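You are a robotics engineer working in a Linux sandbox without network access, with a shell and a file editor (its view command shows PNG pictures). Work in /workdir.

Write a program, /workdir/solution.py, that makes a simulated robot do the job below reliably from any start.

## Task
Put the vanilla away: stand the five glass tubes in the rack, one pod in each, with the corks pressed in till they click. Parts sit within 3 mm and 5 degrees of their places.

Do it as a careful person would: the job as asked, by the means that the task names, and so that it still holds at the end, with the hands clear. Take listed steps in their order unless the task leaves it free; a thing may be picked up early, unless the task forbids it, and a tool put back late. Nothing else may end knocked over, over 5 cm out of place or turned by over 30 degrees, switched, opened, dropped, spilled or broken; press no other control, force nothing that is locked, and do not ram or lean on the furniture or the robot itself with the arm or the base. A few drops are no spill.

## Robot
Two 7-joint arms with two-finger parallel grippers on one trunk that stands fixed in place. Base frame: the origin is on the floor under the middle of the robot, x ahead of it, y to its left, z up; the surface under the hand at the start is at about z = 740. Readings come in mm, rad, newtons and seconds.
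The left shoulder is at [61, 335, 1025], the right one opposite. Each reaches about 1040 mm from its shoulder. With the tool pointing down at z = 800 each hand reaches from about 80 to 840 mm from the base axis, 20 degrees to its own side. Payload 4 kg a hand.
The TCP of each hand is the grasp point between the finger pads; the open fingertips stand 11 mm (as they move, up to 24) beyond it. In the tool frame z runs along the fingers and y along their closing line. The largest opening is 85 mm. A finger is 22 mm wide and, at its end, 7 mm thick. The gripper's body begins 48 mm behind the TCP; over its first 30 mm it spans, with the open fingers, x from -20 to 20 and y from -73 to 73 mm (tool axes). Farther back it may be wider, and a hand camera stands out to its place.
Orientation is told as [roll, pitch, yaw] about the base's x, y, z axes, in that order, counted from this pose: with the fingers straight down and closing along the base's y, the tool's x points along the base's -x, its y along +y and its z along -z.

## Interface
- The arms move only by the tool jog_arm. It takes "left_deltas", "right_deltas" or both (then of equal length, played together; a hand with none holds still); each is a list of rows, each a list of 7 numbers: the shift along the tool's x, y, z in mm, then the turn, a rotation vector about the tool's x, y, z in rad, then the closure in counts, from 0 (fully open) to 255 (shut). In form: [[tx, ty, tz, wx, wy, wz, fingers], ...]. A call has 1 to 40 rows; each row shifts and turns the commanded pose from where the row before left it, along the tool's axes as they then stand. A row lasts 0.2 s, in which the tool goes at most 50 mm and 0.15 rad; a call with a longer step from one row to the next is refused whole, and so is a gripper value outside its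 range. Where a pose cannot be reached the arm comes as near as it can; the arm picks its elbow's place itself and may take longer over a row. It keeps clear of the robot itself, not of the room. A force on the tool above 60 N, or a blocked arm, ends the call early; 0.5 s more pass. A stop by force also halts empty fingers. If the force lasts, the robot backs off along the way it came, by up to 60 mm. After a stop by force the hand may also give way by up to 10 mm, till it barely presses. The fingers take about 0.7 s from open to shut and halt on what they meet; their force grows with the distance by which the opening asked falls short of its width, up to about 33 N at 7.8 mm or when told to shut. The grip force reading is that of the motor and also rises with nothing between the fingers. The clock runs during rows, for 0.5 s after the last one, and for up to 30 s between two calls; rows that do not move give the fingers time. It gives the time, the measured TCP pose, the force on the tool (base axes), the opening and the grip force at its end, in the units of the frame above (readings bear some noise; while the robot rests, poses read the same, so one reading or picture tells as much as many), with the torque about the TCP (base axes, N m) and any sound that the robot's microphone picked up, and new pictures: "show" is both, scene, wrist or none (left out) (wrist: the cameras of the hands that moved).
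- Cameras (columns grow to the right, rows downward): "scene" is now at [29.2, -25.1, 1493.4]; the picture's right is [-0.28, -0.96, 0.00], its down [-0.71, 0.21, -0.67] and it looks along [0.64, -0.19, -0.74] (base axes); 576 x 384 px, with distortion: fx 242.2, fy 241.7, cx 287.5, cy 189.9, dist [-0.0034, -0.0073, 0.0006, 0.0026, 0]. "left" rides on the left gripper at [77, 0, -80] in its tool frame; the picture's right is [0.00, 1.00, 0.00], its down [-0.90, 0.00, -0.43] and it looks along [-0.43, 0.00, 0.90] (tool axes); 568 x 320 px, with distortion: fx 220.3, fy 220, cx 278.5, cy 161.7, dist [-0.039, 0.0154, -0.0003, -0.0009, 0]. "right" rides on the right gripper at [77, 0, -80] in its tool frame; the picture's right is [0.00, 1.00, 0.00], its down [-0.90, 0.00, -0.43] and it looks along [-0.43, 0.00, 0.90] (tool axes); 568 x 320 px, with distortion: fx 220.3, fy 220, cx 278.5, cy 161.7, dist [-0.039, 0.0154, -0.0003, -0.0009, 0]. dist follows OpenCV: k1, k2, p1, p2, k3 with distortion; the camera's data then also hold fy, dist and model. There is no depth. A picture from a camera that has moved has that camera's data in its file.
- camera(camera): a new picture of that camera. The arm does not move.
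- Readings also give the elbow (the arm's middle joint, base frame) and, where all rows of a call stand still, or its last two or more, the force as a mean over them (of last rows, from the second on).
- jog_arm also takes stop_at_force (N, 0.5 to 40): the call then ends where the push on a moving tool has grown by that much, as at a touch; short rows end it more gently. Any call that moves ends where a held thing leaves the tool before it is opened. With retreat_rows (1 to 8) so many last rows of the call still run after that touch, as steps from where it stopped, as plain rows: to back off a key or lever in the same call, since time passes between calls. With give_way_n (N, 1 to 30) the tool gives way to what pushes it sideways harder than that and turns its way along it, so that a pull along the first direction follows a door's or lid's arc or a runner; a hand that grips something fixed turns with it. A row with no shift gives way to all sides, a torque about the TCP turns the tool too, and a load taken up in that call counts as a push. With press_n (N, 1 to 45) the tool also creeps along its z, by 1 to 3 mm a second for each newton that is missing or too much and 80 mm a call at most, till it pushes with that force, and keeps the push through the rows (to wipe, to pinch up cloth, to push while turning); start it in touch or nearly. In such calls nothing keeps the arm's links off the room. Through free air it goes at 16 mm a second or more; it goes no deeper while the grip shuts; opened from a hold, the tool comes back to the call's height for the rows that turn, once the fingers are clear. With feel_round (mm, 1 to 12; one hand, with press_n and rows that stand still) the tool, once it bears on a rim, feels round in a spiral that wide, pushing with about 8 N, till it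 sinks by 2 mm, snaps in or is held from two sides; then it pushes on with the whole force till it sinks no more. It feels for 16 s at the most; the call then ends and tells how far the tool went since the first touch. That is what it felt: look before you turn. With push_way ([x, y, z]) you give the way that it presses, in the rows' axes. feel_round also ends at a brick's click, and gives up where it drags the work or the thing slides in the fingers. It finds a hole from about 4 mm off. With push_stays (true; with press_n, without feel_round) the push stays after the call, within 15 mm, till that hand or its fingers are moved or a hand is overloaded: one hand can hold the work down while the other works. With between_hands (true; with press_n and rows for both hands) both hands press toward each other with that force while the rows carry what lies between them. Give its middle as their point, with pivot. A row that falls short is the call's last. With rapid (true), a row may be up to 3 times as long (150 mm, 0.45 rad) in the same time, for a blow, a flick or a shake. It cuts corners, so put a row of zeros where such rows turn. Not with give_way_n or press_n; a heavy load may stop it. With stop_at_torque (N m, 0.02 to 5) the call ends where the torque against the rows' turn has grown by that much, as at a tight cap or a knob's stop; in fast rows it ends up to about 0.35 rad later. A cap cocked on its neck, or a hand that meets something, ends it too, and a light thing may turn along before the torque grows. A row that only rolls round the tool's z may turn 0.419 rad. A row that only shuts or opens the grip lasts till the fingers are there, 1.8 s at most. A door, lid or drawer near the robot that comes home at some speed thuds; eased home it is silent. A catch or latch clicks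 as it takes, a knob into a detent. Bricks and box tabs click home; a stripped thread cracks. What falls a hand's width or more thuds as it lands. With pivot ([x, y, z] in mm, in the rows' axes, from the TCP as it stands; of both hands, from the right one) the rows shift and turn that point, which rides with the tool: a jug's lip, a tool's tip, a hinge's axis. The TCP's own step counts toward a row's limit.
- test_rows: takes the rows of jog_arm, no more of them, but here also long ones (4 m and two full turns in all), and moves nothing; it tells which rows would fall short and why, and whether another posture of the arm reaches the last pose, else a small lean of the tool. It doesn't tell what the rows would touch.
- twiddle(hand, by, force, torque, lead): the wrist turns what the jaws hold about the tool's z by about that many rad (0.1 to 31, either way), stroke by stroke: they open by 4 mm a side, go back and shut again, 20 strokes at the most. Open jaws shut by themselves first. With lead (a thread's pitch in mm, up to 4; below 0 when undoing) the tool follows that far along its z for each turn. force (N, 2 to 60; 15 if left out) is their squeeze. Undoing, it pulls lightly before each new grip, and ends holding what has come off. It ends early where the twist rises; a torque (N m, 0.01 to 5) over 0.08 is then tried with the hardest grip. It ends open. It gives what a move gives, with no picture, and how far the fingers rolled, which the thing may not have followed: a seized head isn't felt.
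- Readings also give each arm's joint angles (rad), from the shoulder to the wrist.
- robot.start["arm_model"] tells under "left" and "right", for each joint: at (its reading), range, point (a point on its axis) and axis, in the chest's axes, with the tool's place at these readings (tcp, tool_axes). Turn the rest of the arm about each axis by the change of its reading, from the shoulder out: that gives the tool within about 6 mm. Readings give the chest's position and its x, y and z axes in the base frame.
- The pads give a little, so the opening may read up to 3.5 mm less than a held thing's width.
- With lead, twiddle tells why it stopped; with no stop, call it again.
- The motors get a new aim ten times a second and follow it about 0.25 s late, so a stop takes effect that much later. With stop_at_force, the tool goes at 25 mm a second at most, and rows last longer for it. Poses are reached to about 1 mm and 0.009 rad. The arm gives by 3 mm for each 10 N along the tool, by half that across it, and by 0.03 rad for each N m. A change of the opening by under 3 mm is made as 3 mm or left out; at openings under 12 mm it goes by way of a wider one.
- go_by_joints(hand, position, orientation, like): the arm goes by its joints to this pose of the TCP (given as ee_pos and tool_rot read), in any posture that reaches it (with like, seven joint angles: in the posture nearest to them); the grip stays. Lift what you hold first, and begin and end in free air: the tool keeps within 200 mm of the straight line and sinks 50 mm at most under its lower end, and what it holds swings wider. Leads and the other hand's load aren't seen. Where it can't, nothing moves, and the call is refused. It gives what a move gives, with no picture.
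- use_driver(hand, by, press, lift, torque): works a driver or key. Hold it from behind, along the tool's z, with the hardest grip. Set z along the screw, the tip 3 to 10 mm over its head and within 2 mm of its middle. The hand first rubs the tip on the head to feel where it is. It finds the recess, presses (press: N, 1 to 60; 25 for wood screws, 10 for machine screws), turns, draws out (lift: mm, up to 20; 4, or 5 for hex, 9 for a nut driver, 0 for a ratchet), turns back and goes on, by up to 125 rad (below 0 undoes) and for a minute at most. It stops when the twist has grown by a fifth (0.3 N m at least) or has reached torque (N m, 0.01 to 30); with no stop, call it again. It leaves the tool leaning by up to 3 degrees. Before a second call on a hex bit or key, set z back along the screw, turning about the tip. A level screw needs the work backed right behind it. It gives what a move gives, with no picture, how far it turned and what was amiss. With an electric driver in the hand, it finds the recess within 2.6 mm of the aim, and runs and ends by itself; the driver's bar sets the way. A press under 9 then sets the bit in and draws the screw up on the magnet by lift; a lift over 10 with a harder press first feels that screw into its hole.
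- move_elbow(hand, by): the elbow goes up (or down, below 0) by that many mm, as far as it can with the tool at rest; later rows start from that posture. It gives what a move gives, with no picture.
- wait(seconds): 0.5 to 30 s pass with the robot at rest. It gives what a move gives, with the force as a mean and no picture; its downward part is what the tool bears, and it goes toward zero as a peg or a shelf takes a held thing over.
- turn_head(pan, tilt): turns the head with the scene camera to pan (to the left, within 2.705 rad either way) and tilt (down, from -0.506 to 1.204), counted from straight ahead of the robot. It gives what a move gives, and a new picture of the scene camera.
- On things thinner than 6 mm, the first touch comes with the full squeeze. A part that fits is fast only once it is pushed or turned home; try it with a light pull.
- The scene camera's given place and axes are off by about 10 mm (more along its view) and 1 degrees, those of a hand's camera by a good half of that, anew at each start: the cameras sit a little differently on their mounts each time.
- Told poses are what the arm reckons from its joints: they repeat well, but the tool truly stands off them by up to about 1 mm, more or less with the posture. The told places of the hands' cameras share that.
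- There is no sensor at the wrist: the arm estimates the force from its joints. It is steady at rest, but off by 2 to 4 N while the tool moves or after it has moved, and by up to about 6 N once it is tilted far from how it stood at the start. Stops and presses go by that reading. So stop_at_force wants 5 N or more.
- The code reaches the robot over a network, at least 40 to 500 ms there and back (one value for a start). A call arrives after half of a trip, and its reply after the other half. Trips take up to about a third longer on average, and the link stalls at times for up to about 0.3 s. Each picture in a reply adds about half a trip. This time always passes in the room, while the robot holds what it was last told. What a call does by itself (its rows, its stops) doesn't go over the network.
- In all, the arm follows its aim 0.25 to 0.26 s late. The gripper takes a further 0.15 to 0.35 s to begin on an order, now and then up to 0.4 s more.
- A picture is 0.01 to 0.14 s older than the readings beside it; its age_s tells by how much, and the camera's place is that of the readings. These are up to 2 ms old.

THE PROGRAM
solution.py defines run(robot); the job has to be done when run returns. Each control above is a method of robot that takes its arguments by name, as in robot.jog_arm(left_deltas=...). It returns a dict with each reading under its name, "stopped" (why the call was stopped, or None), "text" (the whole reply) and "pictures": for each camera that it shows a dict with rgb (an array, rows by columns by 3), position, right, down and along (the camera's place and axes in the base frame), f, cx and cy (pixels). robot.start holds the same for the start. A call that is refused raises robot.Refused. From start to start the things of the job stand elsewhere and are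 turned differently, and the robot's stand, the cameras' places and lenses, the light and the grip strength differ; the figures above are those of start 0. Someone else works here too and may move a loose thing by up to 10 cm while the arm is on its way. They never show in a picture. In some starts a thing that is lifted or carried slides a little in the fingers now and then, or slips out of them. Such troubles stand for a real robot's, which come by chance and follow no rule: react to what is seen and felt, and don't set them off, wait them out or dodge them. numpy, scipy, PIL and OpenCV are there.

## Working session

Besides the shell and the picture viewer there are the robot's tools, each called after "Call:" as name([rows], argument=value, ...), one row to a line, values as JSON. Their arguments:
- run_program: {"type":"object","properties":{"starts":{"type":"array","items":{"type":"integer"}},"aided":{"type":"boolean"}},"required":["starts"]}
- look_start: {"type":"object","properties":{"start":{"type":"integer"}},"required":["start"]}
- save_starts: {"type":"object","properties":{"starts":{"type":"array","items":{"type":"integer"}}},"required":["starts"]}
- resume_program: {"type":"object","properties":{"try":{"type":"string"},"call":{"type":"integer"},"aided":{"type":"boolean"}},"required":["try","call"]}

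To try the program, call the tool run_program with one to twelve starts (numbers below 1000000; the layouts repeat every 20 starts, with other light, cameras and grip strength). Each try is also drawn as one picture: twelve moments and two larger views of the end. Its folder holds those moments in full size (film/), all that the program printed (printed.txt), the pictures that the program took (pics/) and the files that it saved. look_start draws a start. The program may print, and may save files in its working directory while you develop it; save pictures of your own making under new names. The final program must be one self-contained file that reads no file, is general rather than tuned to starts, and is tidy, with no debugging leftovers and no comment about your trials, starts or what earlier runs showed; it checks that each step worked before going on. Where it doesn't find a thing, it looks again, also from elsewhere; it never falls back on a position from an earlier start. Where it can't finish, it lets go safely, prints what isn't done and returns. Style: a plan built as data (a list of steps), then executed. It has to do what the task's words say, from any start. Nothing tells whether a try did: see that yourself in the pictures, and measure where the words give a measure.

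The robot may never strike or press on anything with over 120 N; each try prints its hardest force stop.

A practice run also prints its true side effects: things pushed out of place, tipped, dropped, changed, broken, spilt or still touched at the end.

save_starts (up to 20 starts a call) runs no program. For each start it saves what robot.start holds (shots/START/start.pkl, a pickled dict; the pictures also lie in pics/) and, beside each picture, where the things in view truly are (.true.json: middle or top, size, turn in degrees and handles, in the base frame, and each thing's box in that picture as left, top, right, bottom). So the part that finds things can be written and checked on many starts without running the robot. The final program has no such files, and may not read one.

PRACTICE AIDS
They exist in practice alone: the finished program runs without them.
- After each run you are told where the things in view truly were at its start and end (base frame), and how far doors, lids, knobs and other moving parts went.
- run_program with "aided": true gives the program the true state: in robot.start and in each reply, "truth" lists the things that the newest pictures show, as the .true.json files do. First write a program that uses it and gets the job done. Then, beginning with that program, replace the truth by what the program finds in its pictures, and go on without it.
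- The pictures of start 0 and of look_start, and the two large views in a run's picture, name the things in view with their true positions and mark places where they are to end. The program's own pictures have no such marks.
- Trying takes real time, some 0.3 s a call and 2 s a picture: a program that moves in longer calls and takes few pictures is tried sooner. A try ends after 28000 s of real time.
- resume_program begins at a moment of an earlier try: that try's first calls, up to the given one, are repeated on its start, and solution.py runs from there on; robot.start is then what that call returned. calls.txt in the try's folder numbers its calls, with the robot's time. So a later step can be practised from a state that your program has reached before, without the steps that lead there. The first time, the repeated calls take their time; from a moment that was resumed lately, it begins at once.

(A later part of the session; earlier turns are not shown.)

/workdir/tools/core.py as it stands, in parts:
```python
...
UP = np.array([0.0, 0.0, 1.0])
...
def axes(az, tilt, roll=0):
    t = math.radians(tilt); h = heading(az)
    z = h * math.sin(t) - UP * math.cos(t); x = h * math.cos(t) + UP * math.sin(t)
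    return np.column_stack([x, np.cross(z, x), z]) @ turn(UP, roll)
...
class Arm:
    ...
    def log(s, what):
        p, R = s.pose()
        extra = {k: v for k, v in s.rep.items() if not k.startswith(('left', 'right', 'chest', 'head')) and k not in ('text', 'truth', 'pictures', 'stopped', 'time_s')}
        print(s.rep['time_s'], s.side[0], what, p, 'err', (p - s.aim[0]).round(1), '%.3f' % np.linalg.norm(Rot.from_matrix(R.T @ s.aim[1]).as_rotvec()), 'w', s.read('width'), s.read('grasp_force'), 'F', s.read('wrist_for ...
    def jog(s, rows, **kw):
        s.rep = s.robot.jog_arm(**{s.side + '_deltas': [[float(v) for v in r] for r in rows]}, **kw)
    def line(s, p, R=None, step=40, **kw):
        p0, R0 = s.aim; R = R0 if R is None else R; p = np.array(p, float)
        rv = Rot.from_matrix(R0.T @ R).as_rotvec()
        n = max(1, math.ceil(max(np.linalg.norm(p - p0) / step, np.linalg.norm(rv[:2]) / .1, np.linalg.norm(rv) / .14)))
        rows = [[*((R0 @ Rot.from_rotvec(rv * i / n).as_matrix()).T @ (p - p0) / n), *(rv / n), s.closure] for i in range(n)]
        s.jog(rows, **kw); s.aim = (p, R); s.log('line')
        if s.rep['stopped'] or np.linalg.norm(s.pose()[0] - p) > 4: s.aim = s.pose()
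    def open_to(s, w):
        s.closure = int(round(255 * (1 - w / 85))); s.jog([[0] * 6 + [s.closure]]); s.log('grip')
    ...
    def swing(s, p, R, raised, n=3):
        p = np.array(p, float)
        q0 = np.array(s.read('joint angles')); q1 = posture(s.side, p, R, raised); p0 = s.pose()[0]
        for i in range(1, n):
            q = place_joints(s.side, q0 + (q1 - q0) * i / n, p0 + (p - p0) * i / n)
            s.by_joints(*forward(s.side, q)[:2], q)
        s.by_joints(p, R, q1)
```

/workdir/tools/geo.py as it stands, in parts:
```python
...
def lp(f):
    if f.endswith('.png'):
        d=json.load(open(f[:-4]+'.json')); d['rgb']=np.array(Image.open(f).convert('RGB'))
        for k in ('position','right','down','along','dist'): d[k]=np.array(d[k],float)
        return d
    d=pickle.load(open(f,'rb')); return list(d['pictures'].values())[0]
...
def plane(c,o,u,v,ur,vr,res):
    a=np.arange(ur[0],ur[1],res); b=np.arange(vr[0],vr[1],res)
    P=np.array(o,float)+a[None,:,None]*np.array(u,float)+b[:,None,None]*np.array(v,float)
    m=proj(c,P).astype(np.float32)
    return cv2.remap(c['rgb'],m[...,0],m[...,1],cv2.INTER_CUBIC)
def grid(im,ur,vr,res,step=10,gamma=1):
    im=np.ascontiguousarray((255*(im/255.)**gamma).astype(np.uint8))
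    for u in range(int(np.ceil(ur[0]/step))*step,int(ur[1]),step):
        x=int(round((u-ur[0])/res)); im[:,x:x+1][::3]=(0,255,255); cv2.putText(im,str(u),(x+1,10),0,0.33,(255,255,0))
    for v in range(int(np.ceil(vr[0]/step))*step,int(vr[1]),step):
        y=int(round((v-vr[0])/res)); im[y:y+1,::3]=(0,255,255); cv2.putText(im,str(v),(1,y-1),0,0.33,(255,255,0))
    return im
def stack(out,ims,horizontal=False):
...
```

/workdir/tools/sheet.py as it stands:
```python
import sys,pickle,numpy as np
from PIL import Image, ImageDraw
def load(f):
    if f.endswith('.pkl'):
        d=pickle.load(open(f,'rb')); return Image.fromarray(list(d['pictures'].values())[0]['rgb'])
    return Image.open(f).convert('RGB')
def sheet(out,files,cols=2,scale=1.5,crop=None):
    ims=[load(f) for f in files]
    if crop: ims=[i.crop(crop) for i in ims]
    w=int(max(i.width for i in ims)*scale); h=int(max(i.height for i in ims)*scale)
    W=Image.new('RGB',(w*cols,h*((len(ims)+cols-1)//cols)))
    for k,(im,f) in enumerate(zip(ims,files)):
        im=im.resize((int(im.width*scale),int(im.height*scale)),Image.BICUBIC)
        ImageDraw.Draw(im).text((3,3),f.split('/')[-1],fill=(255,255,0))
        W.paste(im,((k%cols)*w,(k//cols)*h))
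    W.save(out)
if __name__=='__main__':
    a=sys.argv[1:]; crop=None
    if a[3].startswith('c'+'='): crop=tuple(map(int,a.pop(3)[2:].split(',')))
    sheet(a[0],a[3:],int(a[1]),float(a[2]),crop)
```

View /workdir/out/a.png

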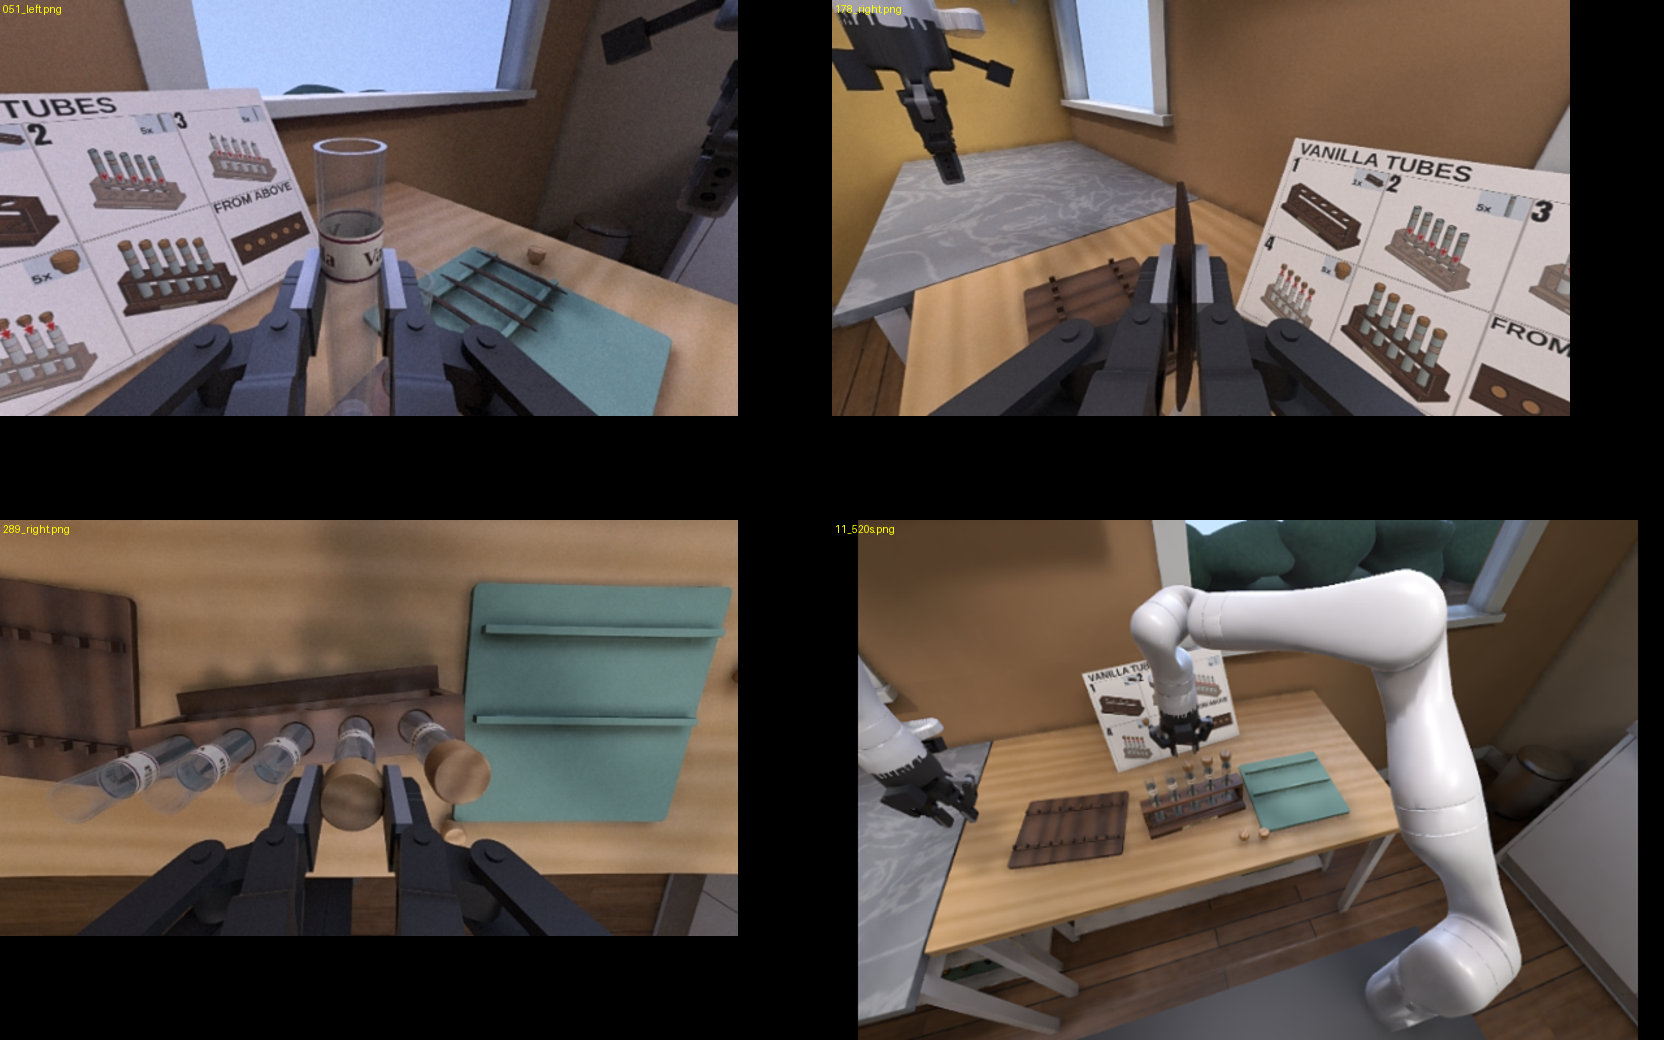

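```bash
cd /workdir; grep -n ' 453.6' runs/006_start0/calls.txt; sed -n 172p runs/006_start0/printed.txt | cut -c140-; cp solution.py tools/aided1.py; cat tools/core.py > solution.py; cat >> solution.py <<'E'
def run(robot):
    np.set_printoptions(suppress=True)
    L, A = Arm(robot, 'left'), Arm(robot, 'right')
    A.closure = 255; L.closure = 150
    def cork(): print('    ', [(t['centre'], t['tilt'], t['foot_top_z']) for t in A.rep['truth'] if t['centre'][2] > 900])
    p = A.aim[0]
    for i in range(1, 14):
        A.jog([[*(A.aim[1].T @ (-2 * UP)), 0, 0, 0, 255]]); A.log('press'); cork()
        if 'heard' in A.rep: print(A.rep['text']); break
    A.jog([[*(A.aim[1].T @ (2 * i * UP)), 0, 0, 0, 255]]); A.log('back'); cork()
    A.jog([[*(A.aim[1].T @ (4 * UP)), 0, 0, 0, 255]]); A.log('pull'); cork()
    A.jog([[*(A.aim[1].T @ (-4 * UP)), 0, 0, 0, 255]]); A.log('back'); cork()
    A.open_to(36); A.line(p + UP * 80); cork()
    A.line([600, -100, 1060], axes(0, 0))
    L.swing([560, 150, 1080], axes(-90, 90), True)
    A.line([560, -50, 1060], axes(0, 0, 90))
    for w in (85, 38, 8):
        A.open_to(w); pickle.dump(robot.camera(camera='left'), open(f'w{w}.pkl', 'wb'))
E
```

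```text
228:228 453.6 s jog_arm
heard': 'thud'}
```

Call:
resume_program(try="006_start0", call=228, aided=true)

```text
start 0: the program ran to its end; ended at 483 s after 24 calls; force stops 0; side effects: none; picture: runs/007_start0/film.png
truly, at the start (base frame, mm): tube rack middle [603.0, -55.0, 784.0], turned -84.0 degrees; glass tube middle [656.0, 382.0, 766.0], turned -97.0 degrees; whole vanilla pod middle [652.0, -252.0, 764.0], turned -91.0 degrees; glass tube middle [649.0, 326.0, 766.0], turned -97.0 degrees; whole vanilla pod middle [651.0, -300.0, 764.0], turned -91.0 degrees; glass tube middle [642.0, 271.0, 766.0], turned -97.0 degrees; whole vanilla pod middle [651.0, -348.0, 764.0], turned -91.0 degrees; glass tube middle [634.0, 215.0, 766.0], turned -97.0 degrees; whole vanilla pod middle [651.0, -396.0, 764.0], turned -91.0 degrees; glass tube middle [627.0, 160.0, 766.0], turned -97.0 degrees; whole vanilla pod middle [650.0, -444.0, 764.0], turned -91.0 degrees; cork stopper middle [472.0, -213.0, 753.0], turned -22.0 degrees; cork stopper middle [427.0, -360.0, 753.0], turned 18.0 degrees; cork stopper middle [653.0, -523.0, 753.0], turned 52.0 degrees; cork stopper middle [482.0, -162.0, 753.0], turned -1.0 degrees; cork stopper middle [448.0, -276.0, 753.0], turned 121.0 degrees
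truly, at the end (base frame, mm): tube rack middle [603.0, -55.0, 784.0], turned -84.0 degrees; glass tube middle [594.0, 41.0, 838.0], turned -127.0 degrees; whole vanilla pod middle [595.0, 38.0, 829.0], turned -37.0 degrees; glass tube middle [599.0, -7.0, 838.0], turned -128.0 degrees; whole vanilla pod middle [601.0, -10.0, 829.0], turned -37.0 degrees; glass tube middle [604.0, -54.0, 838.0], turned -128.0 degrees; whole vanilla pod middle [607.0, -57.0, 829.0], turned -41.0 degrees; glass tube middle [610.0, -103.0, 838.0], turned -129.0 degrees; whole vanilla pod middle [610.0, -105.0, 829.0], turned -39.0 degrees; glass tube middle [613.0, -150.0, 838.0], turned -133.0 degrees; whole vanilla pod middle [616.0, -152.0, 829.0], turned -44.0 degrees; cork stopper middle [472.0, -213.0, 753.0], turned -22.0 degrees; cork stopper middle [613.0, -150.0, 920.0], turned 14.0 degrees; cork stopper middle [653.0, -523.0, 753.0], turned 52.0 degrees; cork stopper middle [482.0, -162.0, 753.0], turned -1.0 degrees; cork stopper middle [448.0, -276.0, 753.0], turned 121.0 degrees
115, -0.908]
right_elbow: [347.0, -376.0, 1330.0]
right joints allow a turn about the tool's z of: [3.491, -4.189]
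chest position: [-0.5, -0.1, 1024.9]
chest axes: [[1.0, 0.0, 0.0005], [0.0, 1.0, -0.0001], [-0.0005, 0.0001, 1.0]]
head pan, tilt: [-0.288, 0.84]
heard: snap
460.6 r back [ 612.1 -149.7  939.6] err [ 0.2 -0.1 -0.5] 0.002 w 26.7 32.7 F [-1.0, 0.8, 2.1] [-0.13, 0.77, -0.92, 1.39, 0.79, 1.14, -0.89]  
     [([615.0, -149.0, 923.0], 1, [909.0, 936.0])]
461.4 r pull [ 612.1 -149.4  943.4] err [0.2 0.2 3.3] 0.000 w 26.7 32.9 F [-1.7, 0.2, 1.3] [-0.13, 0.77, -0.92, 1.39, 0.78, 1.15, -0.88]  
     [([615.0, -149.0, 926.0], 1, [913.0, 940.0])]
462.1 r back [ 612.1 -149.4  939.4] err [ 0.2  0.2 -0.7] 0.002 w 26.7 32.3 F [-0.9, -0.5, 2.4] [-0.13, 0.77, -0.92, 1.39, 0.79, 1.14, -0.89]  
     [([615.0, -149.0, 922.0], 1, [909.0, 936.0])]
463.3 r grip [ 612.2 -149.4  939.2] err [ 0.3  0.2 -0.9] 0.000 w 36.0 0.1 F [-0.8, -0.4, 2.7] [-0.13, 0.77, -0.92, 1.39, 0.79, 1.14, -0.89]  
464.5 r line [ 612.3 -149.8 1020.3] err [ 0.4 -0.2  0.2] 0.000 w 36.0 0.0 F [-1.2, -1.0, 1.5] [-0.13, 0.71, -0.98, 1.23, 0.72, 1.33, -0.8]  
     [([613.0, -150.0, 920.0], 0, [906.0, 933.0])]
465.6 r line [ 600.3  -99.8 1058.5] err [ 0.3  0.2 -1.5] 0.005 w 36.0 0.0 F [-0.7, -1.1, 1.6] [0.11, 0.84, -0.93, 0.75, 0.65, 1.75, -0.7]  
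468.9 l joints [ 532.8  304.5 1026.7] err [-0.2  0.4 -0.2] 0.001 w 34.3 0.1 F [1.1, -0.2, 1.6] [-0.55, 0.12, -0.83, 2.13, 1.02, 0.44, -0.49]  
472.3 l joints [ 546.8  227.1 1053.1] err [ 0.1  0.3 -0.3] 0.003 w 34.3 0.1 F [1.2, -0.3, 3.7] [-0.79, 0.17, -0.72, 2.2, 1.54, -0.45, -0.67]  
solution.py:92: UserWarning: Gimbal lock detected. Setting third angle to zero since it is not possible to uniquely determine all angles.
  L.swing([560, 150, 1080], axes(-90, 90), True)
475.6 l joints [ 559.8  150.2 1079.7] err [-0.2  0.2 -0.3] 0.006 w 34.3 0.0 F [0.4, -3.0, 3.0] [-0.65, 0.94, -0.69, 1.58, 2.09, -1.32, -0.86]  
478.6 r line [ 560.1  -49.5 1059.4] err [ 0.1  0.5 -0.6] 0.003 w 36.0 0.1 F [0.1, -1.3, 1.9] [0.26, 0.74, -0.65, 0.85, 0.42, 1.66, -2.31]  
480.1 r grip [ 560.1  -49.6 1059.6] err [ 0.1  0.4 -0.4] 0.003 w 85.1 0.0 F [0.1, -1.3, 2.0] [0.26, 0.74, -0.65, 0.85, 0.42, 1.66, -2.31]  
481.9 r grip [ 560.1  -49.6 1059.6] err [ 0.1  0.4 -0.4] 0.003 w 38.0 0.0 F [0.2, -1.5, 1.9] [0.26, 0.74, -0.65, 0.85, 0.42, 1.66, -2.31]  
483.3 r grip [ 560.1  -49.6 1059.6] err [ 0.1  0.4 -0.4] 0.003 w 8.2 0.1 F [0.2, -1.5, 1.8] [0.26, 0.74, -0.65, 0.85, 0.42, 1.66, -2.31]
```

```bash
cd /workdir; D=$(ls -d runs/007*); cut -c1-190 $D/printed.txt | head -70
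```

```text
454.4 r press [ 611.9 -149.5  940. ] err [ 0.   0.1 -0.1] 0.000 w 26.7 33.0 F [-2.2, 0.0, 6.4] [-0.14, 0.78, -0.93, 1.39, 0.8, 1.14, -0.9]  
     [([615.0, -149.0, 921.0], 0, [907.0, 934.0])]
455.1 r press [ 612.  -149.3  939.9] err [ 0.1  0.3 -0.2] 0.002 w 26.7 32.5 F [-2.5, -0.5, 9.3] [-0.13, 0.78, -0.93, 1.39, 0.8, 1.14, -0.9]  
     [([615.0, -149.0, 921.0], 0, [907.0, 934.0])]
455.9 r press [ 612.2 -149.1  939.8] err [ 0.3  0.5 -0.3] 0.004 w 26.7 33.1 F [-3.3, -0.8, 12.2] [-0.13, 0.78, -0.93, 1.4, 0.8, 1.14, -0.9]  
     [([615.0, -149.0, 921.0], 0, [907.0, 934.0])]
456.7 r press [ 612.4 -149.2  939.7] err [ 0.5  0.4 -0.4] 0.007 w 26.7 33.3 F [-3.3, -0.4, 14.9] [-0.14, 0.77, -0.93, 1.4, 0.8, 1.13, -0.9]  
     [([616.0, -149.0, 921.0], 0, [907.0, 934.0])]
457.5 r press [ 612.8 -149.   939.2] err [ 0.9  0.6 -0.9] 0.013 w 26.7 32.4 F [-3.2, -1.0, 18.0] [-0.13, 0.77, -0.92, 1.4, 0.8, 1.13, -0.9]  
     [([616.0, -149.0, 921.0], 1, [907.0, 934.0])]
458.3 r press [ 613.  -148.8  938.7] err [ 1.1  0.8 -1.4] 0.014 w 26.7 32.5 F [-3.3, -1.1, 20.1] [-0.13, 0.77, -0.92, 1.4, 0.8, 1.12, -0.9]  
     [([616.0, -148.0, 920.0], 1, [907.0, 934.0])]
459.0 r press [ 613.1 -148.6  938.3] err [ 1.2  1.  -1.8] 0.014 w 26.7 31.9 F [-3.4, -1.0, 21.5] [-0.13, 0.77, -0.92, 1.4, 0.8, 1.12, -0.9]  
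     [([616.0, -148.0, 920.0], 1, [907.0, 934.0])]
459.8 r press [ 613.5 -148.6  936.2] err [ 1.6  1.  -3.9] 0.016 w 26.7 32.4 F [-3.8, -1.4, 21.9] [-0.13, 0.77, -0.92, 1.41, 0.81, 1.12, -0.91]  {'heard': 'snap'}
     [([616.0, -148.0, 919.0], 2, [906.0, 933.0])]
time_s: 459.8
left_ee_pos: [519.8, 380.4, 1000.3]
left_tool_rot: [-0.002, 0.003, -3.14]
left_wrist_force: [0.8, -0.6, 0.8]
left_ft_torque: [0.17, 0.17, 0.04]
left_width: 34.3
left_grasp_force: 0.0
left_joint angles: [-0.646, 0.546, -0.874, 1.48, 0.428, 1.311, -0.267]
left_elbow: [227.0, 465.0, 1387.0]
right_ee_pos: [613.5, -148.6, 936.2]
right_tool_rot: [-0.002, 0.227, 3.14]
right_wrist_force: [-3.8, -1.4, 21.9]
right_ft_torque: [-0.17, -0.07, -0.03]
right_width: 26.7
right_grasp_force: 32.4
right_joint angles: [-0.133, 0.773, -0.92, 1.41, 0.808, 1.115, -0.908]
right_elbow: [347.0, -376.0, 1330.0]
right joints allow a turn about the tool's z of: [3.491, -4.189]
chest position: [-0.5, -0.1, 1024.9]
chest axes: [[1.0, 0.0, 0.0005], [0.0, 1.0, -0.0001], [-0.0005, 0.0001, 1.0]]
head pan, tilt: [-0.288, 0.84]
heard: snap
460.6 r back [ 612.1 -149.7  939.6] err [ 0.2 -0.1 -0.5] 0.002 w 26.7 32.7 F [-1.0, 0.8, 2.1] [-0.13, 0.77, -0.92, 1.39, 0.79, 1.14, -0.89]  
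     [([615.0, -149.0, 923.0], 1, [909.0, 936.0])]
461.4 r pull [ 612.1 -149.4  943.4] err [0.2 0.2 3.3] 0.000 w 26.7 32.9 F [-1.7, 0.2, 1.3] [-0.13, 0.77, -0.92, 1.39, 0.78, 1.15, -0.88]  
     [([615.0, -149.0, 926.0], 1, [913.0, 940.0])]
462.1 r back [ 612.1 -149.4  939.4] err [ 0.2  0.2 -0.7] 0.002 w 26.7 32.3 F [-0.9, -0.5, 2.4] [-0.13, 0.77, -0.92, 1.39, 0.79, 1.14, -0.89]  
     [([615.0, -149.0, 922.0], 1, [909.0, 936.0])]
463.3 r grip [ 612.2 -149.4  939.2] err [ 0.3  0.2 -0.9] 0.000 w 36.0 0.1 F [-0.8, -0.4, 2.7] [-0.13, 0.77, -0.92, 1.39, 0.79, 1.14, -0.89]  
464.5 r line [ 612.3 -149.8 1020.3] err [ 0.4 -0.2  0.2] 0.000 w 36.0 0.0 F [-1.2, -1.0, 1.5] [-0.13, 0.71, -0.98, 1.23, 0.72, 1.33, -0.8]  
     [([613.0, -150.0, 920.0], 0, [906.0, 933.0])]
465.6 r line [ 600.3  -99.8 1058.5] err [ 0.3  0.2 -1.5] 0.005 w 36.0 0.0 F [-0.7, -1.1, 1.6] [0.11, 0.84, -0.93, 0.75, 0.65, 1.75, -0.7]  
468.9 l joints [ 532.8  304.5 1026.7] err [-0.2  0.4 -0.2] 0.001 w 34.3 0.1 F [1.1, -0.2, 1.6] [-0.55, 0.12, -0.83, 2.13, 1.02, 0.44, -0.49]  
472.3 l joints [ 546.8  227.1 1053.1] err [ 0.1  0.3 -0.3] 0.003 w 34.3 0.1 F [1.2, -0.3, 3.7] [-0.79, 0.17, -0.72, 2.2, 1.54, -0.45, -0.67]  
solution.py:92: UserWarning: Gimbal lock detected. Setting third angle to zero since it is not possible to uniquely determine all angles.
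  L.swing([560, 150, 1080], axes(-90, 90), True)
475.6 l joints [ 559.8  150.2 1079.7] err [-0.2  0.2 -0.3] 0.006 w 34.3 0.0 F [0.4, -3.0, 3.0] [-0.65, 0.94, -0.69, 1.58, 2.09, -1.32, -0.86]  
478.6 r line [ 560.1  -49.5 1059.4] err [ 0.1  0.5 -0.6] 0.003 w 36.0 0.1 F [0.1, -1.3, 1.9] [0.26, 0.74, -0.65, 0.85, 0.42, 1.66, -2.31]  
480.1 r grip [ 560.1  -49.6 1059.6] err [ 0.1  0.4 -0.4] 0.003 w 85.1 0.0 F [0.1, -1.3, 2.0] [0.26, 0.74, -0.65, 0.85, 0.42, 1.66, -2.31]  
481.9 r grip [ 560.1  -49.6 1059.6] err [ 0.1  0.4 -0.4] 0.003 w 38.0 0.0 F [0.2, -1.5, 1.9] [0.26, 0.74, -0.65, 0.85, 0.42, 1.66, -2.31]  
483.3 r grip [ 560.1  -49.6 1059.6] err [ 0.1  0.4 -0.4] 0.003 w 8.2 0.1 F [0.2, -1.5, 1.8] [0.26, 0.74, -0.65, 0.85, 0.42, 1.66, -2.31]  
```

```bash
cd /workdir
cat > tools/m3.py <<'E'
import sys; sys.path.insert(0,'tools')
from geo import *
D='runs/007_start0/'
stack('out/a.png',[grid(plane(lp(D+f'w{w}.pkl'),[560,-50+15,1059.6],[1,0,0],[0,0,-1],(-95,95),(-170,40),.35),(-95,95),(-170,40),.35,20,gamma=.5) for w in (85,38,8)],True)
E
python3 tools/m3.py
```

```text
(no output)
```

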